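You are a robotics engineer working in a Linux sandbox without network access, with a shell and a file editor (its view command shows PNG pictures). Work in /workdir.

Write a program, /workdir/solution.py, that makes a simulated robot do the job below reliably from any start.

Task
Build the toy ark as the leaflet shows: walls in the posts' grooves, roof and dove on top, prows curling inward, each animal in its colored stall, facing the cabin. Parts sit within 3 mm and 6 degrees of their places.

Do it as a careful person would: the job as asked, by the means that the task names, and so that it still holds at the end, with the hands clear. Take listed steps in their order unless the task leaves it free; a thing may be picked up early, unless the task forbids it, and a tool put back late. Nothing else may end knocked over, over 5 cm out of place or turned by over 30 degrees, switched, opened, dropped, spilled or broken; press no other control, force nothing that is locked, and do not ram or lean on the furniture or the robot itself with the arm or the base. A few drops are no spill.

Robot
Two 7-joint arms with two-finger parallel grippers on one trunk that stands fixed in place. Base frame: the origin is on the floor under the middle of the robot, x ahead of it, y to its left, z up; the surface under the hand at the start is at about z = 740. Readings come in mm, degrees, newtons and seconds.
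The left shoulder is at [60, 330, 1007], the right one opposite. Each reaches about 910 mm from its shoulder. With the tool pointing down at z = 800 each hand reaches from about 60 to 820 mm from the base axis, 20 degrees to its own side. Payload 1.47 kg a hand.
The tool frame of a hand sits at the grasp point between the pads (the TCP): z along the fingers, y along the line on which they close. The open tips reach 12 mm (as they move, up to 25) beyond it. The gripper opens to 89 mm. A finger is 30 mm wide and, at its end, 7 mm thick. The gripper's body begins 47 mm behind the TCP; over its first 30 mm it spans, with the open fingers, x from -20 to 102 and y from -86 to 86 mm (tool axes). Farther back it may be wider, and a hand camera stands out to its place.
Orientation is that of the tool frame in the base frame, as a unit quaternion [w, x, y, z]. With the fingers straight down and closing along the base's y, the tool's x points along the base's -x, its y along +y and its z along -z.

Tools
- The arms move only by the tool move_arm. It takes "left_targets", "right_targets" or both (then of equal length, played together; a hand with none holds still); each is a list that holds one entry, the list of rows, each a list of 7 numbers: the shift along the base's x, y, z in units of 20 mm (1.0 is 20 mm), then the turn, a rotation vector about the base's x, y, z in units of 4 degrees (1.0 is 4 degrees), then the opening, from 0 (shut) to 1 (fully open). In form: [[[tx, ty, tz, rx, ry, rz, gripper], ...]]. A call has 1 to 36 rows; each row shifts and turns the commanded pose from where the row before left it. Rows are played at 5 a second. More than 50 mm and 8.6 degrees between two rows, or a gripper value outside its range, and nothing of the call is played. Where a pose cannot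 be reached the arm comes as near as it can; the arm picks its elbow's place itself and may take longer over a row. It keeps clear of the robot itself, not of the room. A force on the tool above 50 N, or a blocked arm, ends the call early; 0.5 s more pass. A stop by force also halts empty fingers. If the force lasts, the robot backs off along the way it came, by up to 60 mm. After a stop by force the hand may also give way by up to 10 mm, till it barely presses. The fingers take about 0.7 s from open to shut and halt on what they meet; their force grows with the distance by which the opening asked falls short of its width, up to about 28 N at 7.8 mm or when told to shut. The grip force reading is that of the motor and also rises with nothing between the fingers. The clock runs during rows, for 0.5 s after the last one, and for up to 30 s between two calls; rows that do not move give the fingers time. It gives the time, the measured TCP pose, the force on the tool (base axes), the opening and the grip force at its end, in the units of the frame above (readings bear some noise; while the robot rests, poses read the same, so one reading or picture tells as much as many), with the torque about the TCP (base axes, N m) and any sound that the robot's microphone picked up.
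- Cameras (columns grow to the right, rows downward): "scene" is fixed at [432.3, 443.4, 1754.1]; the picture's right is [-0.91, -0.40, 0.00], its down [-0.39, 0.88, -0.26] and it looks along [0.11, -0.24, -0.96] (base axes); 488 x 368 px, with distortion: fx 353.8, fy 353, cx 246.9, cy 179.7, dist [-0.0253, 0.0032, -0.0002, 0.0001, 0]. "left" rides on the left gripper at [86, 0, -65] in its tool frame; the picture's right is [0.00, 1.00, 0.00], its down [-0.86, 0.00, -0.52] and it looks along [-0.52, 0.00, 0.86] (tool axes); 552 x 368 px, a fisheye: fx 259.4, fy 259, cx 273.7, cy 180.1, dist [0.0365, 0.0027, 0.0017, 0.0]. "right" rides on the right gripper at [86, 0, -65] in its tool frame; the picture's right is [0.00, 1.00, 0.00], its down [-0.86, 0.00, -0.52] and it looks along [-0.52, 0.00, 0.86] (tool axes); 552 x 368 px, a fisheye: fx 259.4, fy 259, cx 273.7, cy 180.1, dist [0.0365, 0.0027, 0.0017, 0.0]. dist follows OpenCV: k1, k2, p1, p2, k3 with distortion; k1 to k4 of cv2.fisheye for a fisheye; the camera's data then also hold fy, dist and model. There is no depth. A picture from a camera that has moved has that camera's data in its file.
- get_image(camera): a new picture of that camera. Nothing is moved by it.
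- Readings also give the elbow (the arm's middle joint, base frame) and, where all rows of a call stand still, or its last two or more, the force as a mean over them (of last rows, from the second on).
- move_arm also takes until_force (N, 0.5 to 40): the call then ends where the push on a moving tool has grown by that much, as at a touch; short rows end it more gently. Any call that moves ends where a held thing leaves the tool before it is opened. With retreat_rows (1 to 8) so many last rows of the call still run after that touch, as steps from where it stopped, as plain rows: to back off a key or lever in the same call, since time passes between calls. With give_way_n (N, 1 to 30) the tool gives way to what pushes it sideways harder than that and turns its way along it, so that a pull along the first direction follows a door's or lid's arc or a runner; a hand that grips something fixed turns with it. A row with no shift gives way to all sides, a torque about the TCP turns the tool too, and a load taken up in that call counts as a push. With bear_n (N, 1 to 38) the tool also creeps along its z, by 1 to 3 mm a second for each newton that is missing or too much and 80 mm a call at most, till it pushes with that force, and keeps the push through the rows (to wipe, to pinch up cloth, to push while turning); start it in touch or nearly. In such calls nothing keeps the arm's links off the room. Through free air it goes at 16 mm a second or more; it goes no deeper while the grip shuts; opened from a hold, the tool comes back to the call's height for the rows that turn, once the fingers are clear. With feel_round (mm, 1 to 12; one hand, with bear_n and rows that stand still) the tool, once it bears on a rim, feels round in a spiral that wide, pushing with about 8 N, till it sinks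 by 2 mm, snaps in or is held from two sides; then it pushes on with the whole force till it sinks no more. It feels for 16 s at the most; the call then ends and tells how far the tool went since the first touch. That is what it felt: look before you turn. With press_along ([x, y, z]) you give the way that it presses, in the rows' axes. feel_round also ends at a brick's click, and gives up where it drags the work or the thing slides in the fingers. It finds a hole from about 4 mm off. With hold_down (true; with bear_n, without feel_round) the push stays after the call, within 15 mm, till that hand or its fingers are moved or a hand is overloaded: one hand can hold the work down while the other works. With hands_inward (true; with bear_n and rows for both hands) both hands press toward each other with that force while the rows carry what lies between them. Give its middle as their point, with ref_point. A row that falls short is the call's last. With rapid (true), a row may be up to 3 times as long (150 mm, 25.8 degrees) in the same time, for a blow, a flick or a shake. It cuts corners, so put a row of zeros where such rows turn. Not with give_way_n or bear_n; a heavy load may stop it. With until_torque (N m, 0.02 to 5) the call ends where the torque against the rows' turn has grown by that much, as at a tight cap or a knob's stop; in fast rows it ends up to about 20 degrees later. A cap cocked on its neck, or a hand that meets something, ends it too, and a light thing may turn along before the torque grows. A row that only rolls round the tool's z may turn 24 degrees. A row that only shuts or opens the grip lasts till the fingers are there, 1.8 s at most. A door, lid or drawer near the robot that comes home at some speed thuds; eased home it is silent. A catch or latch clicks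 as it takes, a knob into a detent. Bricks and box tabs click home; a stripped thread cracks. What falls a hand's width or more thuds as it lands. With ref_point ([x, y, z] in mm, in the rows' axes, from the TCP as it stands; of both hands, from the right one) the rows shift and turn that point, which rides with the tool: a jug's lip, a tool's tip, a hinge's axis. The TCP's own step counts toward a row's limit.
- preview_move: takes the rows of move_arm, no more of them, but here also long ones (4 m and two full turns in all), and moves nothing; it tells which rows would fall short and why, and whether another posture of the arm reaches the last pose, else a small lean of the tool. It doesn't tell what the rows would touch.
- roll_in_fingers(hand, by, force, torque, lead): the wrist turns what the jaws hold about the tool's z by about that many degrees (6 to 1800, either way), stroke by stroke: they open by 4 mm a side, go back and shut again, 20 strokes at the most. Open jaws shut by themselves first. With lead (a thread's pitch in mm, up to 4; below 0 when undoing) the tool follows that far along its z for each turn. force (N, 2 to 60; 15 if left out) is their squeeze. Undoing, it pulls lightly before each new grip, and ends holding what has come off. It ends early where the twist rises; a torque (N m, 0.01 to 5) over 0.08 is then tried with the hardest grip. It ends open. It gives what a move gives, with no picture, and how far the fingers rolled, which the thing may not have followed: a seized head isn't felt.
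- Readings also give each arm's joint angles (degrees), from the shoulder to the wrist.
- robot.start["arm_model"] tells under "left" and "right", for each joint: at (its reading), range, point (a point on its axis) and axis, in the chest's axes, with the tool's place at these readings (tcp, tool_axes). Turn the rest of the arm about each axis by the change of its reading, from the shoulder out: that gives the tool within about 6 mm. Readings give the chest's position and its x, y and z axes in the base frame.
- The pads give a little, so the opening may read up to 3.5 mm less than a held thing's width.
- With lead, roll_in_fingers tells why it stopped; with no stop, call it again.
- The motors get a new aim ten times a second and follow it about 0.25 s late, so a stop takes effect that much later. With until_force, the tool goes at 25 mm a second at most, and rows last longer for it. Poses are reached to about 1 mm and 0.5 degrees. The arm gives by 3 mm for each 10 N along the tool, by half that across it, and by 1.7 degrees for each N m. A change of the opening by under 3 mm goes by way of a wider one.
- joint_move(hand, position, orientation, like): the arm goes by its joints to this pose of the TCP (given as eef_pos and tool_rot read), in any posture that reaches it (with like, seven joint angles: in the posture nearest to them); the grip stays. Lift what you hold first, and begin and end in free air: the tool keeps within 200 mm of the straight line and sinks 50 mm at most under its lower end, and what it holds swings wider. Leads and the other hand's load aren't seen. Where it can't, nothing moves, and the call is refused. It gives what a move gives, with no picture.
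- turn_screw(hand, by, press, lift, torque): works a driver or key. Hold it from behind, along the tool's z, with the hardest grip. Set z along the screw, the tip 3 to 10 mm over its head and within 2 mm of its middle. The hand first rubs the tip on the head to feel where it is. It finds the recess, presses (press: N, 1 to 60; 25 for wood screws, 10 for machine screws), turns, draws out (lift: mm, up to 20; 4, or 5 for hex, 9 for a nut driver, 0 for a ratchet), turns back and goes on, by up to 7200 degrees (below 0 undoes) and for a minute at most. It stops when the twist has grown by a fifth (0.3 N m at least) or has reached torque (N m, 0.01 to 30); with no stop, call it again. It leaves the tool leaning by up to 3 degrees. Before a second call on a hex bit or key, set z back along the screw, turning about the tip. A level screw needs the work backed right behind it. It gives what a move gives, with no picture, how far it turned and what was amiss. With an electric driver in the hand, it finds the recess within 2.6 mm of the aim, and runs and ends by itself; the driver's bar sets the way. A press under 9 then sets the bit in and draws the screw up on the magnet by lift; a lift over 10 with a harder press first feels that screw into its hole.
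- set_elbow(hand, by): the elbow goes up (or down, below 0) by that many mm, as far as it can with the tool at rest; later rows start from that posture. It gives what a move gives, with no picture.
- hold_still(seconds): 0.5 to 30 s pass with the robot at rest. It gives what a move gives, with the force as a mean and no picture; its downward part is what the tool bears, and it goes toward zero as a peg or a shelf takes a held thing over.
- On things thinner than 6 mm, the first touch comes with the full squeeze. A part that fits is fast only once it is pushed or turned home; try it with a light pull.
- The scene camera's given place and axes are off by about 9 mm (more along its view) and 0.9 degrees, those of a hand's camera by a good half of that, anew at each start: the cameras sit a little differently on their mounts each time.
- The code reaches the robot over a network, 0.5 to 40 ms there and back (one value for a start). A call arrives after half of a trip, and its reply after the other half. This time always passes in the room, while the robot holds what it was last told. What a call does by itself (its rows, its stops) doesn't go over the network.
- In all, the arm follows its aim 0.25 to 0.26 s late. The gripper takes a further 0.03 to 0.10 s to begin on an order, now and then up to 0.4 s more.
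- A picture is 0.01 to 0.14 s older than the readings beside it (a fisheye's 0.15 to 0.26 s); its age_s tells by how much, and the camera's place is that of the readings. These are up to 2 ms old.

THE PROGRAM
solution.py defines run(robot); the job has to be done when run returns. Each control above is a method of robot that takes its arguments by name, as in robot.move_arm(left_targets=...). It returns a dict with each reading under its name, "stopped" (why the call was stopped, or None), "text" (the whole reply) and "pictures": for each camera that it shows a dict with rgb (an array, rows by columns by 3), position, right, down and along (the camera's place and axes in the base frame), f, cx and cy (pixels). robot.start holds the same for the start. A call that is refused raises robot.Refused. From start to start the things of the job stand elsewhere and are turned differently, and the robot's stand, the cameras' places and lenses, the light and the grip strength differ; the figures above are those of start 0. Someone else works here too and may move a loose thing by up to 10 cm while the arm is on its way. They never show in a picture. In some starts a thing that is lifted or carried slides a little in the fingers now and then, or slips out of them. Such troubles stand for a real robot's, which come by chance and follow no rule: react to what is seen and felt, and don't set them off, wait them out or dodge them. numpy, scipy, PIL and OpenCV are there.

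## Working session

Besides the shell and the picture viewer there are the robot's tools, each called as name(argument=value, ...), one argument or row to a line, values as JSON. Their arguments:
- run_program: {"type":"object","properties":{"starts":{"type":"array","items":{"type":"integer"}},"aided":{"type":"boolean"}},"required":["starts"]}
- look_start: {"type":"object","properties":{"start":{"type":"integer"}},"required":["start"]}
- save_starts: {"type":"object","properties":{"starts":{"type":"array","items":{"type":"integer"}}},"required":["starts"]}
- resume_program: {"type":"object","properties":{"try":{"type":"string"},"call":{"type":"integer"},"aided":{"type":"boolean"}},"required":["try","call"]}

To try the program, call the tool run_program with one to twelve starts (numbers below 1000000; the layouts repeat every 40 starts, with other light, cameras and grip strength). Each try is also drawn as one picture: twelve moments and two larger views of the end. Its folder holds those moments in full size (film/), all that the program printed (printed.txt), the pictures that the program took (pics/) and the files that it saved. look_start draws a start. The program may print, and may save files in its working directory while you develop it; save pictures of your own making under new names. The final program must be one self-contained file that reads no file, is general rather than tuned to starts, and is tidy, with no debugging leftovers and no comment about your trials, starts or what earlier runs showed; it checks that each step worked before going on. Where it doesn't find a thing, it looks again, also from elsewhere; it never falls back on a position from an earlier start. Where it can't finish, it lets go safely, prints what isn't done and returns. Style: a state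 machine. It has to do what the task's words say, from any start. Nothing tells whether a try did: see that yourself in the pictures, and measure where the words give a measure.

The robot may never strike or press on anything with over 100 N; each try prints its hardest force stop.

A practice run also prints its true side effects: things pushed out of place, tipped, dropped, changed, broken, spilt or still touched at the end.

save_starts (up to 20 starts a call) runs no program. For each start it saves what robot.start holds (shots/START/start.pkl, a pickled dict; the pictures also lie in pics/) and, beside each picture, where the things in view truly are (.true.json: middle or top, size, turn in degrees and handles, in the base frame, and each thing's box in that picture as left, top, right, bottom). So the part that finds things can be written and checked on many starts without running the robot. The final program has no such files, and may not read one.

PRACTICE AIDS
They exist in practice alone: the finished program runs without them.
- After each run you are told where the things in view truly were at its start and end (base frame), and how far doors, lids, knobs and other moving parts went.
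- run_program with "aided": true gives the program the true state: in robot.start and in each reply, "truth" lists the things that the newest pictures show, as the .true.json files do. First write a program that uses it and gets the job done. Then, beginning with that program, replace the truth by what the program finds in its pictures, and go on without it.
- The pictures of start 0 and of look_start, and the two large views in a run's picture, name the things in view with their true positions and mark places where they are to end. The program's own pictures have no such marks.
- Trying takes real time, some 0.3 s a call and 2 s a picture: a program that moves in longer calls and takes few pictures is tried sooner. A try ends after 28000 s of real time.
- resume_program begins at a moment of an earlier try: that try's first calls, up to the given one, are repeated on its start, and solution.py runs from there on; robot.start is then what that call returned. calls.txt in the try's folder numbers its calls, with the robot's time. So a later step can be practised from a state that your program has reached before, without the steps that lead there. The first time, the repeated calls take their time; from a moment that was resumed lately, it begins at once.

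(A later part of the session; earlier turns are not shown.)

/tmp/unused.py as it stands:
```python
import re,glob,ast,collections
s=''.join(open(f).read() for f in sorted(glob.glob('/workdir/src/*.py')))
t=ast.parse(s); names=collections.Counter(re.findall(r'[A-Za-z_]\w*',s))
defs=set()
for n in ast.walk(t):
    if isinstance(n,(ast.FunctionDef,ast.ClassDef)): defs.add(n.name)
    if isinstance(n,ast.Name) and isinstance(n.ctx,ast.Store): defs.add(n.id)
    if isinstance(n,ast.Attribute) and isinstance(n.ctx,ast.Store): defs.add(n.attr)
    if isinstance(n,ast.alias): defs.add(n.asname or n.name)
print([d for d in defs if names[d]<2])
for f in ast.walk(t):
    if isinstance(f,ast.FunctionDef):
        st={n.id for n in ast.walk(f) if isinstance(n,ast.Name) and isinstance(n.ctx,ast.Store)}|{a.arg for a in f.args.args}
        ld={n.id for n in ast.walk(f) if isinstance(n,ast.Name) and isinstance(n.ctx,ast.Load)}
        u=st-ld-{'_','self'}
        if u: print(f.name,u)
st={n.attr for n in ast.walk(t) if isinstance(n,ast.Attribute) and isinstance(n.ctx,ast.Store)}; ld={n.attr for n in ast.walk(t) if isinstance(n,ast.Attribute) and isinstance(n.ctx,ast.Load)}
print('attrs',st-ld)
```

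```bash
cd /workdir; ls; wc -l src/*.py; python /tmp/unused.py; awk 'length>120' src/*.py; diff -r /tmp/src_032 src | head -300
```

```text
dev
pics
runs
shots
solution.py
src
start0
tools
view
   261 src/a_geometry.py
   136 src/b_models.py
   434 src/c_vision.py
   338 src/d_scene.py
   208 src/e_arm.py
   317 src/f_plan.py
   395 src/g_build.py
  2089 total
[]
attrs set()
diff -r /tmp/src_032/d_scene.py src/d_scene.py
207c207
<         raised = [pose @ shift(3 * Z) @ turn(tip) for tip in (0 * Y, 9 * Y, -9 * Y, 12 * X, -12 * X)]
---
>         tipped = [pose @ shift(3 * Z) @ turn(tip) for tip in (0 * Y, 9 * Y, -9 * Y, 12 * X, -12 * X)]
209c209
<         share, best = best_fit(part.name, [pose, *raised, *turned], near, others, ADRIFT)
---
>         share, best = best_fit(part.name, [pose, *tipped, *turned], near, others, ADRIFT)
222a223,229
>     def unprop(self, part):
>         """Give up the poses of fallen parts that lean on this one, as it is about to be lifted."""
>         for other in self.loose(part):
>             points = carry(inverse(part.pose) @ other.pose, other.model.cloud)
>             if other.play == ADRIFT and part.model.distance(points, 4).min() < 4:
>                 other.lose()
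> 
260c267
<         rated = []
---
>         rated, tilts = [], (0, 5, -5) if len(self.missing(self.parts)) < 6 else (0,)
264,265c271,272
<                 if near and not self.clashes(Thing(name, pose)):
<                     merit, trial = self.judge(name, pose, near, self.known(), IN_SLOT, False)
---
>                 for tilt in tilts if near and not self.clashes(Thing(name, pose)) else ():
>                     merit, trial = self.judge(name, pose @ turn(X, tilt), near, self.known(), IN_SLOT, False)
diff -r /tmp/src_032/e_arm.py src/e_arm.py
11a12,16
> def raised(tool, distance):
>     """The tool's pose, drawn upwards in the plane of its pads."""
>     return shift(distance * unit(Z - tool[:3, 1] * tool[2, 1])) @ tool
> 
> 
33c38
<         self.width, self.roll = reply[self.side + "_gripper_width"], reply[self.side + "_joint angles"][-1]
---
>         self.width, self.joints = reply[self.side + "_gripper_width"], np.array(reply[self.side + "_joint angles"])
49c54,55
<         joints = np.tile([0.0, 20, swivel, 90, 0, 70, 0], (len(poses), 1))
---
>         joints = np.tile([0.0, 20, 0, 90, 0, 70, 0], (len(poses), 1))
>         joints[:, 2] = swivel
85c91
<         ends, line = self.posture([self.aim, goal], 0)[0], np.array([self.aim[:3, 3], goal[:3, 3]])
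---
>         ends, line = (self.joints, self.posture(goal, 0)[0][0]), np.array([self.aim[:3, 3], goal[:3, 3]])
93,95c99,101
<         """Whether the arm can go through the poses with ease and without a jump of its joints."""
<         joints, legal = self.posture(poses, 0)
<         return legal.all() and abs(joints[0, -1] - self.roll) < 60 and np.abs(np.diff(joints, axis=0)).max() < 40
---
>         """Whether the arm can go on through the poses with ease and without a jump of its joints."""
>         joints, legal = self.posture(poses, np.linspace(self.joints[2], 0, len(poses)))
>         return legal[1:].all() and np.abs(np.diff([self.joints, *joints], axis=0)).max() < 40
diff -r /tmp/src_032/f_plan.py src/f_plan.py
62c62
<     up = unit(up - axis * (axis @ up))
---
>     leaning, up = name in WALLS and 0.15 < abs(up[1]) < 0.7, unit(up - axis * (axis @ up))
71c71
<         for along in np.ptp(points[:, 0]) * np.array([0, 0.15, -0.15, 0.3, -0.3]):
---
>         for along in np.ptp(points[:, 0]) * np.array([0, 0.15, -0.15, 0.3, -0.3, 0.5, -0.5][:5 + 2 * leaning]):
74,75c74,75
<                       for lowest in np.unique(np.maximum(top - np.array([13, 20, 28, 38]), points[:, 2].min() + 2))]
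<         tried = sorted(filter(None, tried), key=lambda grasp: grasp.cost)[:10 if square else 4]
---
>                       for lowest in np.unique(np.maximum(top - np.array([13, 20, 28, 38]), points[:, 2].min() + 1.3))]
>         tried = sorted(filter(None, tried), key=lambda grasp: grasp.cost)[:None if leaning else 10 if square else 4]
120c120
<         return list(poses) if arm.follows([arm.aim, *poses, goal, *then]) else []
---
>         return list(poses) if arm.follows([*poses, goal, *then]) else []
130c130,131
<         usable = (spare > 0) & (lean < max(LEANS) + 3) & (np.abs(tools[:, 2, 1]) < 0.45)
---
>         level = np.abs(tools[:, 2, 1]) < (0.45 if place.anchor or place.cost else 0.65)
>         usable = (spare > 0) & (lean < max(LEANS) + 3) & level
diff -r /tmp/src_032/g_build.py src/g_build.py
227c227,228
<         if arm.glide(shift(30 * Z) @ tool, 5, 4) or arm.steer(np.eye(4), tool, 0.7, 5, 4):
---
>         gain = 0.7 if abs(tool[2, 1]) < 0.03 else 1
>         if arm.glide(raised(tool, 35), 5, 4) or arm.steer(np.eye(4), tool, gain, 5, 4):
236a238
>         self.scene.unprop(part)
240c242
<         return self.transport if grasp.square else self.measure
---
>         return self.transport if (grasp.square or part.name in WALLS) and part.play != ADRIFT else self.measure
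356c358
<         arm.edge(arm.within_reach(shift(HOVER * Z) @ arm.aim))
---
>         arm.edge(arm.within_reach(raised(arm.aim, HOVER)))
```

```bash
cd /workdir; cat tools/build.py; cat dev/dry.py; ls runs | tail -30
```

```text
import sys,glob
src=''.join(open(f).read().rstrip('\n')+'\n\n' for f in sorted(glob.glob('/workdir/src/*.py'))).rstrip('\n')+'\n'
if sys.argv[1:2]!=['final']:
    src='import os,sys\n_ENV=("numpy" in sys.modules,{k:v for k,v in os.environ.items() if "THREAD" in k})\nos.environ["OMP_NUM_THREADS"]=os.environ["OPENBLAS_NUM_THREADS"]="1"\n'+src+open('/workdir/dev/hook.py').read()+'\nDEV={}\n'+(sys.argv[1] if len(sys.argv)>1 else '')+'\n'
compile(src,'solution.py','exec'); open('/workdir/solution.py','w').write(src); print(len(src.splitlines()),'lines')
exec(open('/workdir/dev/h.py').read())
if os.environ.get('HH'): HANDY_HULL=float(os.environ['HH'])
def fake_scene(st):
    if os.path.exists(f'/workdir/dev/scene{st}.pkl') and st not in(26,35):
        S,V=load_scene(st); S.map_table(V)
        if not S.missing(): return S
    S=Scene(); rng=np.random.default_rng(st)
    for t in truth_of(st):
        x=[x for x in S.missing() if x.name==t.name][0]; x.pose=t.pose
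    door=[x for x in S.parts if x.name=='door wall'][0]; pr=[x for x in S.parts if x.name=='prow']
    S.rack.pose=shift(door.pose[0,3],door.pose[1,3]+19,740); S.rack.model=MODELS['rack']
    S.holder.pose=shift((pr[0].pose[:2,3]+pr[1].pose[:2,3])/2,740)
    far=max([t.middle[0] for t in S.loose() if abs(t.middle[1]-S.hull.middle[1])<230]+[0])
    S.leaflet.pose=shift(max(S.hull.pose[0,3]+130,far+30),S.hull.pose[1,3],740)
    c=Layer.cells(); front=S.rack.pose[0,3]-265
    S.bare=np.minimum.reduce([c[:,0]-front,S.rack.pose[1,3]+100-c[:,1],c[:,1]-S.holder.pose[1,3]+70]).clip(0).reshape(Layer.SHAPE)
    for x in S.missing():
        while True:
            T=Thing(x.name,flat(rng.uniform(front+20,front+220),rng.uniform(S.holder.pose[1,3]-80,S.rack.pose[1,3]+40),740,rng.uniform(0,360)))
            if all(separation(T,o)>22 and length((T.middle-o.middle)[:2])>45 for o in S.known()) and (S.known()[0].model.distance(carry(inverse(S.hull.pose),T.middle[None]))>20) and all(o.model.distance(carry(inverse(o.pose),[T.pose[:3,3]+[0,0,12]]))[0]>20 for o in S.known()): break
        x.pose=T.pose
    return S
def topview(S,fn):
    im=np.dstack([(S.bare*3).clip(0,60)]*3).astype('u1'); im=cv2.resize(im,None,fx=5,fy=5,interpolation=0)
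    for t in S.known():
        for p in carry(t.pose,t.model.cloud): cv2.circle(im,tuple((p[:2]-Layer.CORNER).astype(int)[::-1].tolist()),1,COLS[t.model.paint].tolist())
    save(fn,im[::-1,::-1])
def why(S,arms,job):
    P=Planner(S,arms); print('WHY',job.name,desc(S.hull)); topview(S,'/workdir/view/a.png')
    for part in [p for p in S.loose() if p.name==job.name]:
        for seat in S.seats(job):
            st=Place(part.pose); sq=len(P.options(part,st,seat,True)[0])>0; G,c=P.options(part,st,seat,sq); a=P.rate(part,st,G); b=P.rate(part,seat,G)
            print(desc(part),'pick',np.isfinite(a).sum(1),a.min(1),'seat',np.isfinite(b).sum(1),b.min(1),'both',np.isfinite(c).sum(1),c.min(1))
            for r,k in list(zip(*np.unravel_index(np.argsort(c,None)[:4],c.shape))):
                if np.isfinite(c[r,k]):
                    for pl in (st,seat):
                        t=pl.pose@G[k].tool; J,ok=arms[r].posture([t,shift(0,0,pl.rise)@t],0); print('    ',r,c[r,k].round(1),t[:3,3],t[:3,2],J.round(0).tolist(),ok)
def dry(st,verbose=False):
    S=fake_scene(st)
    for p in S.parts: p.play=IN_SLOT if p.name in WALLS+('prow',) else ON_LEVEL
    arms=[Arm(FakeRobot(st),s) for s in('left','right')]; out=[]; t=time.process_time(); x0=S.hull.pose[0,3]; n=0
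    rng=np.random.default_rng(st+int(os.environ.get('SEED',0))); FALL=os.environ.get('FALL','').split(',')
    for job in JOBS:
        fell=False
        if job.name in FALL or FALL==['all']:
            T=[p for p in S.loose() if p.name==job.name][0]; R=T.model.rests; deck=os.environ.get('DECK'); old=T.pose
            for _ in range(3000):
                r=rng.integers(1,len(R)) if rng.random()<.3 and job.name not in WALLS else rng.integers(1,3 if job.name!='post' else 5)
                xy=carry(S.hull.pose,[rng.uniform(-170,170),rng.uniform(-55,55),DECK]) if deck else np.r_[rng.uniform(460,680),rng.uniform(-250,350),740]
                T.pose=flat(*xy,rng.uniform(0,360))@R[r]; pts=carry(T.pose,T.model.cloud)
                if deck and (abs((inverse(S.hull.pose)@np.r_[xy,1])[0])<60 and job.name!='post' or S.hull.model.distance(carry(inverse(S.hull.pose),xy[None]-3*Z))[0]>-2): continue
                if all(o.model.distance(carry(inverse(o.pose),pts+Z*.6),3).min()>(.3 if o is S.hull else 1) for o in S.known(T)): fell=True; break
            else: T.pose=old
            if fell: out.append(f'| {job.name} r{r} {xy[:2].round()}:')
        for k in range(16):
            if any(p.name in job.needs for p in S.loose()): out.append(f'SKIP:{job.name}'); break
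            m=Planner(S,arms).next_move(S.ready_jobs()[0] if job in S.open_jobs() and not any(o.startswith('FAIL') for o in out) else job)
            if os.environ.get('WHY') and (m is None or k==4 and job.name!="post"): why(S,arms,job); return
            if m is None: out.append(f'FAIL:{job.name}'); break
            T=m.thing; lean=lambda P:round(np.degrees(np.arccos(-(P@m.grasp.tool)[2,2].clip(-1,1))))
            if m.pull is not None:
                hook=(T.pose@m.grasp.tool@[0,0,25,1])[:3]-T.middle; tq=np.cross(hook,m.pull)[2]; c2=(120 if T.name=='hull' else 45)**2; e=tq/length(m.pull)
                f=(1-6/length(m.pull))/(1+e*e/c2); new=moved(T.pose,T.middle,[(*m.pull[:2]*f,np.degrees(tq*f/c2))])[0]
                out.append(f'draw-{T.name[0]}{m.arm.side[0]}{lean(T.pose)}'); T.pose=new; continue
            txt=f'{T.name[:3]}{m.arm.side[0].upper()}{lean(T.pose)}/{lean(m.place.pose)}({m.cost:.0f})'+('' if m.grasp.square else 'ROUGH')
            T.moves+=1; T.anchor=T.job=None; T.pose=m.place.pose; n+=1
            if not m.place.cost:
                S.settle()
                if verbose or fell or m.cost>6: out.append(txt)
                if T.job is job: break
                continue
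            out.append('>'+txt+('@slot' if m.place.anchor else '')+('' if T.pose[2,2]>.9 else '@lie'))
        else: out.append(f'LOOP:{job.name}')
    print(st,f'hull {x0:.0f}>{S.hull.pose[0,3]:.0f},{S.hull.pose[1,3]:.0f} n={n} {time.process_time()-t:.0f}s',' '.join(out),flush=True)
if __name__=='__main__':
    for st in map(int,sys.argv[1:]): dry(st,len(sys.argv)<4)
027_start74
027_start77
027_start78
028_start67
029_start0
029_start22
029_start43
029_start5
030_start100
030_start101
030_start102
030_start103
030_start104
030_start105
030_start106
030_start107
030_start108
030_start109
030_start110
030_start111
031_start80
031_start83
031_start84
031_start93
031_start96
031_start97
032_start1
032_start13
032_start16
032_start20
```

```bash
cd /workdir; python tools/build.py final; cp solution.py /tmp/final_033.py; cp -r src /tmp/src_033; (timeout 250 python dev/dry.py 0 5 13 22 > /tmp/dry_a.txt 2>&1 & timeout 250 python dev/dry.py 1 16 20 33 > /tmp/dry_b.txt 2>&1; wait); cat /tmp/dry_a.txt /tmp/dry_b.txt
```

```text
2093 lines
0 hull 717>699,163 n=20 15s draw-hl14 draw-hl14 rooL36/36(7)
5 hull 679>679,11 n=21 15s >girR45/45(15) proR45/45(8)
13 hull 675>675,150 n=20 20s rooR36/36(7)
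22 hull 743>685,-29 n=21 26s draw-hl14 draw-hl14 draw-hr14 draw-hl14 draw-hr14 draw-hl14 >lioR0/0(7) dovR54/36(15)ROUGH
1 hull 681>666,-45 n=21 16s >eleR0/0(6) draw-hr14
16 hull 661>661,136 n=20 14s 
20 hull 722>700,169 n=22 19s draw-hl14 >lioL0/0(6) draw-hl14 draw-hl14 rooR54/54(10) >dovR0/0(9)@slot
33 hull 704>699,44 n=20 16s draw-hr14 proL45/45(9)
```

```bash
cd /workdir; cat src/g_build.py
```

```text
# ------------------------------------------------------------------ the job

SWEEP = [(500, 400, 980, 180, 15), (640, 380, 980, 180, 35), (560, 330, 960, -90, 0), (430, 170, 960, -45, 0),
         (520, 60, 980, 90, 0), (620, 80, 980, 180, 35)]
DECK_VIEWS = [(90, 180, 0, 145), (130, -90, 0, 145), (20, 90, 0, 145), (60, 180, 30, 160)]
SAG = 62.0  # a move by the joints may sink 50 mm below its ends
SEARCHES, MOVES_PER_JOB, LOOKS_PER_MOVE, SETBACKS = 3, 20, 4, 40


class Builder:
    """The state machine: each state acts, checks what came of it and returns the next state."""

    def __init__(self, robot):
        self.robot, self.scene = robot, Scene()
        self.arms = [Arm(robot, side) for side in ("left", "right")]
        self.move = self.origin = None
        self.views, self.sought, self.moves = [], [], Counter()
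        self.searches = self.looks = self.setbacks = self.inspections = 0

    def run(self):
        state = self.survey
        while state:
            state = self.step(state)
        undone = Counter(job.name for job in self.scene.open_jobs())
        print("Not done: " + ", ".join(f"{count} x {name}" for name, count in undone.items()) if undone
              else "The ark is built.")

    def step(self, state):
        """Run one state; whatever goes wrong in it leads to recovery, and too much of that to the end."""
        try:
            return state()
        except Exception as trouble:
            print(f"{state.__name__}: {trouble}")
            self.setbacks += 1
            return None if self.setbacks > SETBACKS + 3 else self.finish if self.setbacks > SETBACKS else self.recover

    # -------------------------------------------------------------- helpers

    def held(self):
        return next((part for part in self.scene.parts if part.anchor in self.arms), None)

    def insist_on_hold(self):
        if self.move.arm.width < 2.5:
            raise Setback(f"the {self.move.thing.name} has left the fingers")

    def suits(self, place, room=0.0):
        """Whether the held part, as it lies in the fingers, can be taken to the place."""
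        _, part, arm, grasp, _, _ = self.move
        return place is self.origin or (
            (place.pose @ inverse(part.offset))[2, 2] < -0.45 and
            Planner(self.scene, self.arms).fits(arm, part, place, grasp._replace(tool=inverse(part.offset)), room))

    def go(self, arm, goal, *then):
        """Take one arm to the goal, with the other one out of its way."""
        other = self.arms[arm is self.arms[0]]
        self.cross(other, other.parking)
        self.cross(arm, goal, *then)

    def cross(self, arm, goal, *then):
        """Carry a part low, so that it has not far to fall; else go by the joints, above everything."""
        if alike(arm.aim, goal, 1, 1):
            return
        part, road = self.held(), []
        hangs = [-(hand_solid(0).corners @ end[2, :3]).min() for end in (arm.aim, goal)]
        if part and part.anchor is arm:
            hangs.append(part.hang)
            road = Planner(self.scene, self.arms).low_road(arm, part, goal, *then)
        if road:
            arm.skim(road, goal)
        else:
            arm.travel(goal, self.scene.top() + SAG + max(hangs), *then)

    def tour(self, arm, poses):
        """Pictures from those of the poses that the arm can take."""
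        views = []
        for pose in poses:
            pose = arm.aloft(pose, self.scene.top() + (130 if self.held() else 40))
            if arm.reaches([pose]):
                self.go(arm, pose)
                views.append(arm.look())
        return views

    def sweep(self, arms):
        """Pictures of the whole table, from other places with each search."""
        back, swing = 25 * self.searches, 20 * self.searches
        return [view for arm in arms for view in self.tour(arm, [
            shift(x - back, y * arm.sign, z) @ down((yaw + swing) * arm.sign, lean) for x, y, z, yaw, lean in SWEEP])]

    def circle_round(self, arm, point):
        """Pictures of a spot from all sides."""
        return self.tour(arm, [shift(point[:2], self.scene.table + 170) @ down(yaw * arm.sign, lean) @ shift(out * X)
                               for yaw, lean, out in ((-80, 0, 15), (180, 15, 0), (80, 0, 15), (10, 0, 15))])

    def watch(self, arm, thing):
        """Look from where the arm is, and insist that the thing is still in its place."""
        view = arm.look()
        if not self.scene.confirm(thing, [view]):
            thing.lose()
        self.scene.notice_gaps(view)
        if thing.pose is None:
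            raise Setback(f"the {thing.name} is not seen where it was")
        return view

    # -------------------------------------------------------------- finding things

    def survey(self):
        """Find the hull, adjust both cameras on its deck, and find everything else."""
        scene, hull = self.scene, self.scene.hull
        hull.pose, far = None, self.sweep(self.arms)
        table = np.array([(x, y, scene.table) for x in range(470, 800, 6) for y in range(-330, 330, 6)])
        for arm in self.arms:
            arm.camera.mount = NOMINAL_MOUNT
            shown = [(view, table[view.shows(table, []) & (length(table - view.eye) < 450)])
                     for view in far if view.camera is arm.camera]
            arm.camera.learn_colours(np.vstack([view.colours(view.project(points)[None])[0] for view, points in shown]))
        scene.search([hull], far, DECK, 0.3)
        if hull.pose is None:
            raise Setback("the hull is not seen")
        calibrate(hull, far, (10, 7, 4))
        hull.pose = scene.judge("hull", hull.pose, best_views(far, hull.middle, 100, [], 6), [], ON_LEVEL)[1].pose
        views = far + [view for arm in self.arms[::-1] for view in self.tour(arm, [
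            shift(hull.pose[:2, 3] + (0, side * arm.sign), scene.table + height) @ down(yaw * arm.sign, lean)
            for side, yaw, lean, height in DECK_VIEWS])]
        if calibrate(hull, views, COARSE) < 0.76 - 0.1 * self.searches:
            raise Setback("the pictures of the hull do not agree")
        scene.table = hull.pose[2, 3]
        scene.search_fixtures(views)
        scene.search_parts(views)
        scene.map_table(views)
        self.views = views
        return self.choose

    def search(self):
        """Look for what is missing: around where it was last seen, then everywhere and around the likeliest spot."""
        scene, part = self.scene, self.held()
        arms = [part.anchor] if part else self.arms
        spots = [thing.last_seen for thing in scene.missing() if thing.last_seen is not None]
        spot = spots[0] if spots and not self.searches else scene.suspect
        self.views = self.views[-20:] + self.sweep(arms) if self.searches or not spots else []
        if spot is not None:
            self.views += self.circle_round(min(arms, key=lambda arm: length(arm.shoulder - spot)), spot)
        self.searches += 1
        scene.search([scene.hull], self.views, DECK, 0.6)
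        if scene.hull.pose is not None:
            if scene.missing([scene.leaflet, scene.rack, scene.holder]) and len(self.views) > 3:
                scene.search_fixtures(self.views)
            scene.search_parts(self.views, CONVINCING + 0.13 * (SEARCHES - self.searches))
        self.sought = scene.missing()
        return self.choose

    def inspect(self):
        """Look the work over from all sides; a part that does not sit right is taken up again."""
        scene = self.scene
        self.inspections += 1
        views = [view for arm in self.arms
                 for view in self.circle_round(arm, scene.hull.middle + 110 * arm.sign * Y)]
        if not scene.confirm(scene.hull, views):
            scene.hull.lose()
            return self.choose
        before = scene.open_jobs()
        for part in scene.known():
            if part.job and part.name not in ("post", *WALLS):
                scene.examine(part, views)
        scene.settle()
        return self.finish if scene.open_jobs() == before else self.choose

    # -------------------------------------------------------------- moving things

    def choose(self):
        """Decide on the next move: for the first open job, in the leaflet's order, that can be done."""
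        scene, planner = self.scene, Planner(self.scene, self.arms)
        if any(thing not in self.sought for thing in scene.missing()):
            self.sought, self.searches = scene.missing(), 0
        if scene.missing([scene.hull, *scene.parts]) and self.searches < SEARCHES:
            return self.search
        if scene.hull.pose is None:
            return self.finish
        scene.settle()
        if self.held():
            return self.replan
        for job in scene.ready_jobs():
            self.move = planner.next_move(job) if self.moves[job] < MOVES_PER_JOB else None
            if self.move:
                self.moves[job] += 1
                self.move.thing.moves += 1
                self.looks = 0
                return self.approach
        return self.inspect if self.inspections < SEARCHES else self.finish

    def approach(self):
        """Hover above the thing and make sure of its pose."""
        _, thing, arm, grasp, _, pull = self.move
        expected = Place(thing.pose)
        self.go(arm, shift(HOVER * Z) @ thing.pose @ grasp.tool, thing.pose @ grasp.tool)
        arm.grip(grasp.opening)
        self.watch(arm, thing)
        if any(part not in self.sought for part in self.scene.missing()):
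            return self.choose
        if not expected.holds(thing, 5, 10):
            return self.choose
        return self.pick if pull is None else self.drag

    def drag(self):
        """Draw the thing with a fingertip behind an edge, or else on top of it; it is then looked for afresh."""
        _, thing, arm, grasp, _, pull = self.move
        hook = thing.pose @ grasp.tool
        thing.slides += 1
        thing.lose()
        arm.edge(shift(16 * Z) @ hook)
        touched = arm.steer(np.eye(4), hook, 1, 2, 3)
        if arm.pose[2, 3] > hook[2, 3] + (4 if grasp.square else 12):
            raise Setback(f"the finger met something above its hold on the {thing.name}")
        if grasp.square:
            arm.glide(shift(2 * touched * Z) @ arm.aim)
            arm.glide(shift(pull) @ arm.aim, 5, 12)
            arm.glide(shift(-3 * unit(pull)) @ arm.aim)
        else:
            arm.wipe(np.outer(np.linspace(-0.2, 1, 25).clip(0), pull[:2]), 3)
        arm.glide(arm.within_reach(shift(HOVER * Z) @ arm.aim))
        return self.choose

    def pick(self):
        """Go down, shut the fingers, check the width between them, and lift."""
        _, part, arm, grasp, _, _ = self.move
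        tool = part.pose @ grasp.tool
        gain = 0.7 if abs(tool[2, 1]) < 0.03 else 1
        if arm.glide(raised(tool, 35), 5, 4) or arm.steer(np.eye(4), tool, gain, 5, 4):
            arm.barred.append(shift(HOVER * Z) @ tool)
            part.lose()
            raise Setback(f"the hand met something on its way down to the {part.name}")
        arm.grip(0)
        if abs(arm.width + 1 - grasp.width) > (2.5 if grasp.square else 8):
            part.lose()
            raise Setback(f"the fingers closed to {arm.width:.0f} mm on the {part.name}, not {grasp.width:.0f}")
        error = inverse(tool) @ arm.pose
        self.origin = Place(part.pose, cost=1.0)
        self.scene.unprop(part)
        part.anchor, part.job = arm, None
        part.offset = inverse(grasp.tool @ shift(error[:3, 3] * (X + Z)) @ turn(twist(np.eye(4), error) * Y))
        arm.edge(shift(HOVER * Z) @ arm.aim, 10)
        return self.transport if (grasp.square or part.name in WALLS) and part.play != ADRIFT else self.measure

    def measure(self):
        """Show the held part to the other hand's camera, from three sides, to see how it lies in the fingers."""
        _, part, arm, grasp, _, _ = self.move
        other, towards, views = self.arms[arm is self.arms[0]], 80 * arm.sign, []
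        points = np.vstack([carry(thing.pose, thing.model.cloud) for thing in self.scene.known(part)])
        floor = points[points[:, 0] < 540 + part.hang, 2].max(initial=self.scene.table + 40)
        height = max(floor + HEADROOM + part.hang, self.scene.top() + 25)
        shows = [shift(510, 80 * arm.sign, height) @ down(towards + (90 + roll) * arm.sign) for roll in (-45, 0, 45)]
        self.go(arm, shows[0], shows[1])
        viewpoint = shift(carry(shows[1] @ part.offset, part.model.middle)) @ down(towards + 180, 70, towards)
        viewpoint = viewpoint @ shift(-30, 0, -95 - part.model.radius)
        other.travel(viewpoint @ shift(-70 * Z), self.scene.top() + 90, viewpoint)
        other.glide(viewpoint)
        for show in shows:
            arm.glide(show)
            arm.rest()
            views.append(other.look())
            views[-1].tool = inverse(arm.pose) @ other.pose
        other.glide(viewpoint @ shift(-70 * Z))
        self.insist_on_hold()
        part.offset = fit_in_hand(part, views, arm.width, grasp.square)
        return self.replan

    def transport(self):
        """Carry the part to a point above its place."""
        _, part, arm, _, place, _ = self.move
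        tool = place.pose @ inverse(part.offset)
        self.looks += 1
        self.go(arm, shift(place.rise * Z) @ tool, tool)
        return self.align

    def align(self):
        """Above the place: see where it is now, and whether the part has slid in the fingers."""
        _, part, arm, _, place, _ = self.move
        view = self.watch(arm, place.anchor) if place.anchor in self.scene.parts + [self.scene.hull] else arm.look()
        self.insist_on_hold()
        if self.looks == 1 and self.move.grasp.square and part.name not in WALLS and slippage(part, view):
            return self.measure
        return self.insert if self.suits(place) else self.replan

    def replan(self):
        """With a part in the hand: go on to its place if that still can be done, or else set it down."""
        _, part, _, _, place, _ = self.move
        if self.looks >= LOOKS_PER_MOVE or not self.suits(place):
            stops = sorted(Planner(self.scene, self.arms).stops(part, lying=True), key=lambda stop: (
                stop.cost + 10 * (stop.pose[2, 2] < 0.9)))
            place = next((stop for stop in stops if self.suits(stop, 1.5)), self.origin)
            self.move, self.looks = self.move._replace(place=place), 1
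        return self.transport

    def sunk(self):
        """How far the held part's foot is below the rim of its place."""
        _, part, _, _, place, _ = self.move
        self.insist_on_hold()
        return place.pose[2, 3] + place.depth - part.pose[2, 3]

    def insert(self):
        """Lower the part; where it meets the rim, feel for the opening."""
        _, part, arm, _, place, _ = self.move
        rim, wall = shift(place.depth * Z) @ place.pose, part.name in WALLS
        for attempt in range(8 if wall else min(self.looks, 2)):
            miss = 0.3 * np.sqrt(attempt * self.looks) * turn(Z, 137.5 * attempt + 90 * self.looks)[:3, 0]
            touched = any(arm.steer(part.offset, shift(miss + height * Z) @ rim, gain)
                          for height, gain in ((12, 1), (5, 1), (2.5, 0.5))[bool(attempt):])
            touched = touched or arm.glide(shift(-7 * Z) @ arm.aim, 1.5, 2.5)
            if not place.depth and touched and (self.sunk() > -2 or self.looks > 2):
                return self.release
            if self.sunk() < -0.9 - 0.6 * self.looks:
                break
            for radius in () if wall or not place.depth else (1.0, 1.6, 2.2):
                if self.sunk() < 2.5:
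                    arm.rub(radius, 2.5)
            if self.sunk() > 2.5:
                return self.press
            arm.glide(shift(6 * Z) @ arm.aim)
        return self.withdraw

    def press(self):
        """Take the part down till it bears, ease it on if that is short of its seat, and check the depth."""
        _, part, arm, _, place, _ = self.move
        for radius in (0.6, 1.2, 0):
            bears = (arm.glide(shift(min(self.sunk() - place.depth - 2, -2) * Z) @ arm.aim, 3, 2.5) or
                     arm.glide(shift(-6 * Z) @ arm.aim, 2, 2.5))
            short = place.depth - self.sunk()
            if short < 1.3:
                break
            if radius:
                arm.rub(radius, 5)
        leeway = 1 + 0.6 * self.looks
        if not (bears and -1 - leeway < short < (18 if part.name in WALLS and place.depth > 18 else leeway)):
            return self.withdraw
        return self.centre if place.anchor in self.scene.parts else self.release

    def centre(self):
        """The roof has play between the walls: draw it to their middle by the dove, before that is let go."""
        _, dove, arm, _, place, _ = self.move
        arm.glide(shift((self.scene.hull.pose - dove.pose)[:2, 3], 1) @ arm.aim, 1.5, 3)
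        place.anchor.pose = shift((dove.pose - place.pose)[:2, 3], 0) @ place.anchor.pose
        return self.release

    def withdraw(self):
        """Lift a part that did not go in, to measure it and try again."""
        _, part, arm, _, place, _ = self.move
        arm.glide(shift((place.rise - place.depth + self.sunk()) * Z) @ arm.aim)
        if self.looks >= LOOKS_PER_MOVE:
            raise Setback(f"the {part.name} does not go into its place")
        return self.measure

    def release(self):
        """Let go, rise, and see that the part stays in its place."""
        _, part, arm, grasp, place, _ = self.move
        part.attach(None)
        part.pose, part.play = place.pose, IN_SLOT if place.anchor else ON_LEVEL
        arm.grip(grasp.opening)
        arm.edge(arm.within_reach(raised(arm.aim, HOVER)))
        self.watch(arm, part)
        if part.name == "post" and place.anchor and arm.aim[2, 2] > -0.85:
            self.scene.confirm(part, self.circle_round(arm, part.middle))
        return self.choose

    # -------------------------------------------------------------- trouble, and the end

    def recover(self):
        """See what the hands hold, and back them away."""
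        for arm in self.arms:
            arm.rest()
            arm.aim, part = arm.pose, self.held()
            if part and part.anchor is arm and arm.width < 2.5:
                part.lose()
            if not arm.opening and not (self.held() and part.anchor is arm):
                arm.grip(arm.width + 2 * GAP)
            if arm.pose[2, 3] < self.scene.top() + 30:
                arm.glide(arm.within_reach(shift(HOVER * Z) @ arm.aim), 5, 15)
        if self.views:
            return self.choose
        self.searches += 1
        return self.survey if self.searches < SEARCHES else self.finish

    def finish(self):
        """Put back what is still held, and take both hands clear."""
        part = self.held()
        if part:
            arm, tool = part.anchor, self.origin.pose @ inverse(part.offset)
            self.go(arm, shift(HOVER * Z) @ tool, tool)
            arm.glide(shift(-2 * Z) @ tool, 3, 3)
            part.attach(None)
            arm.grip(arm.width + 2 * GAP)
        self.go(self.arms[0], self.arms[0].parking)


def run(robot):
    Builder(robot).run()
```

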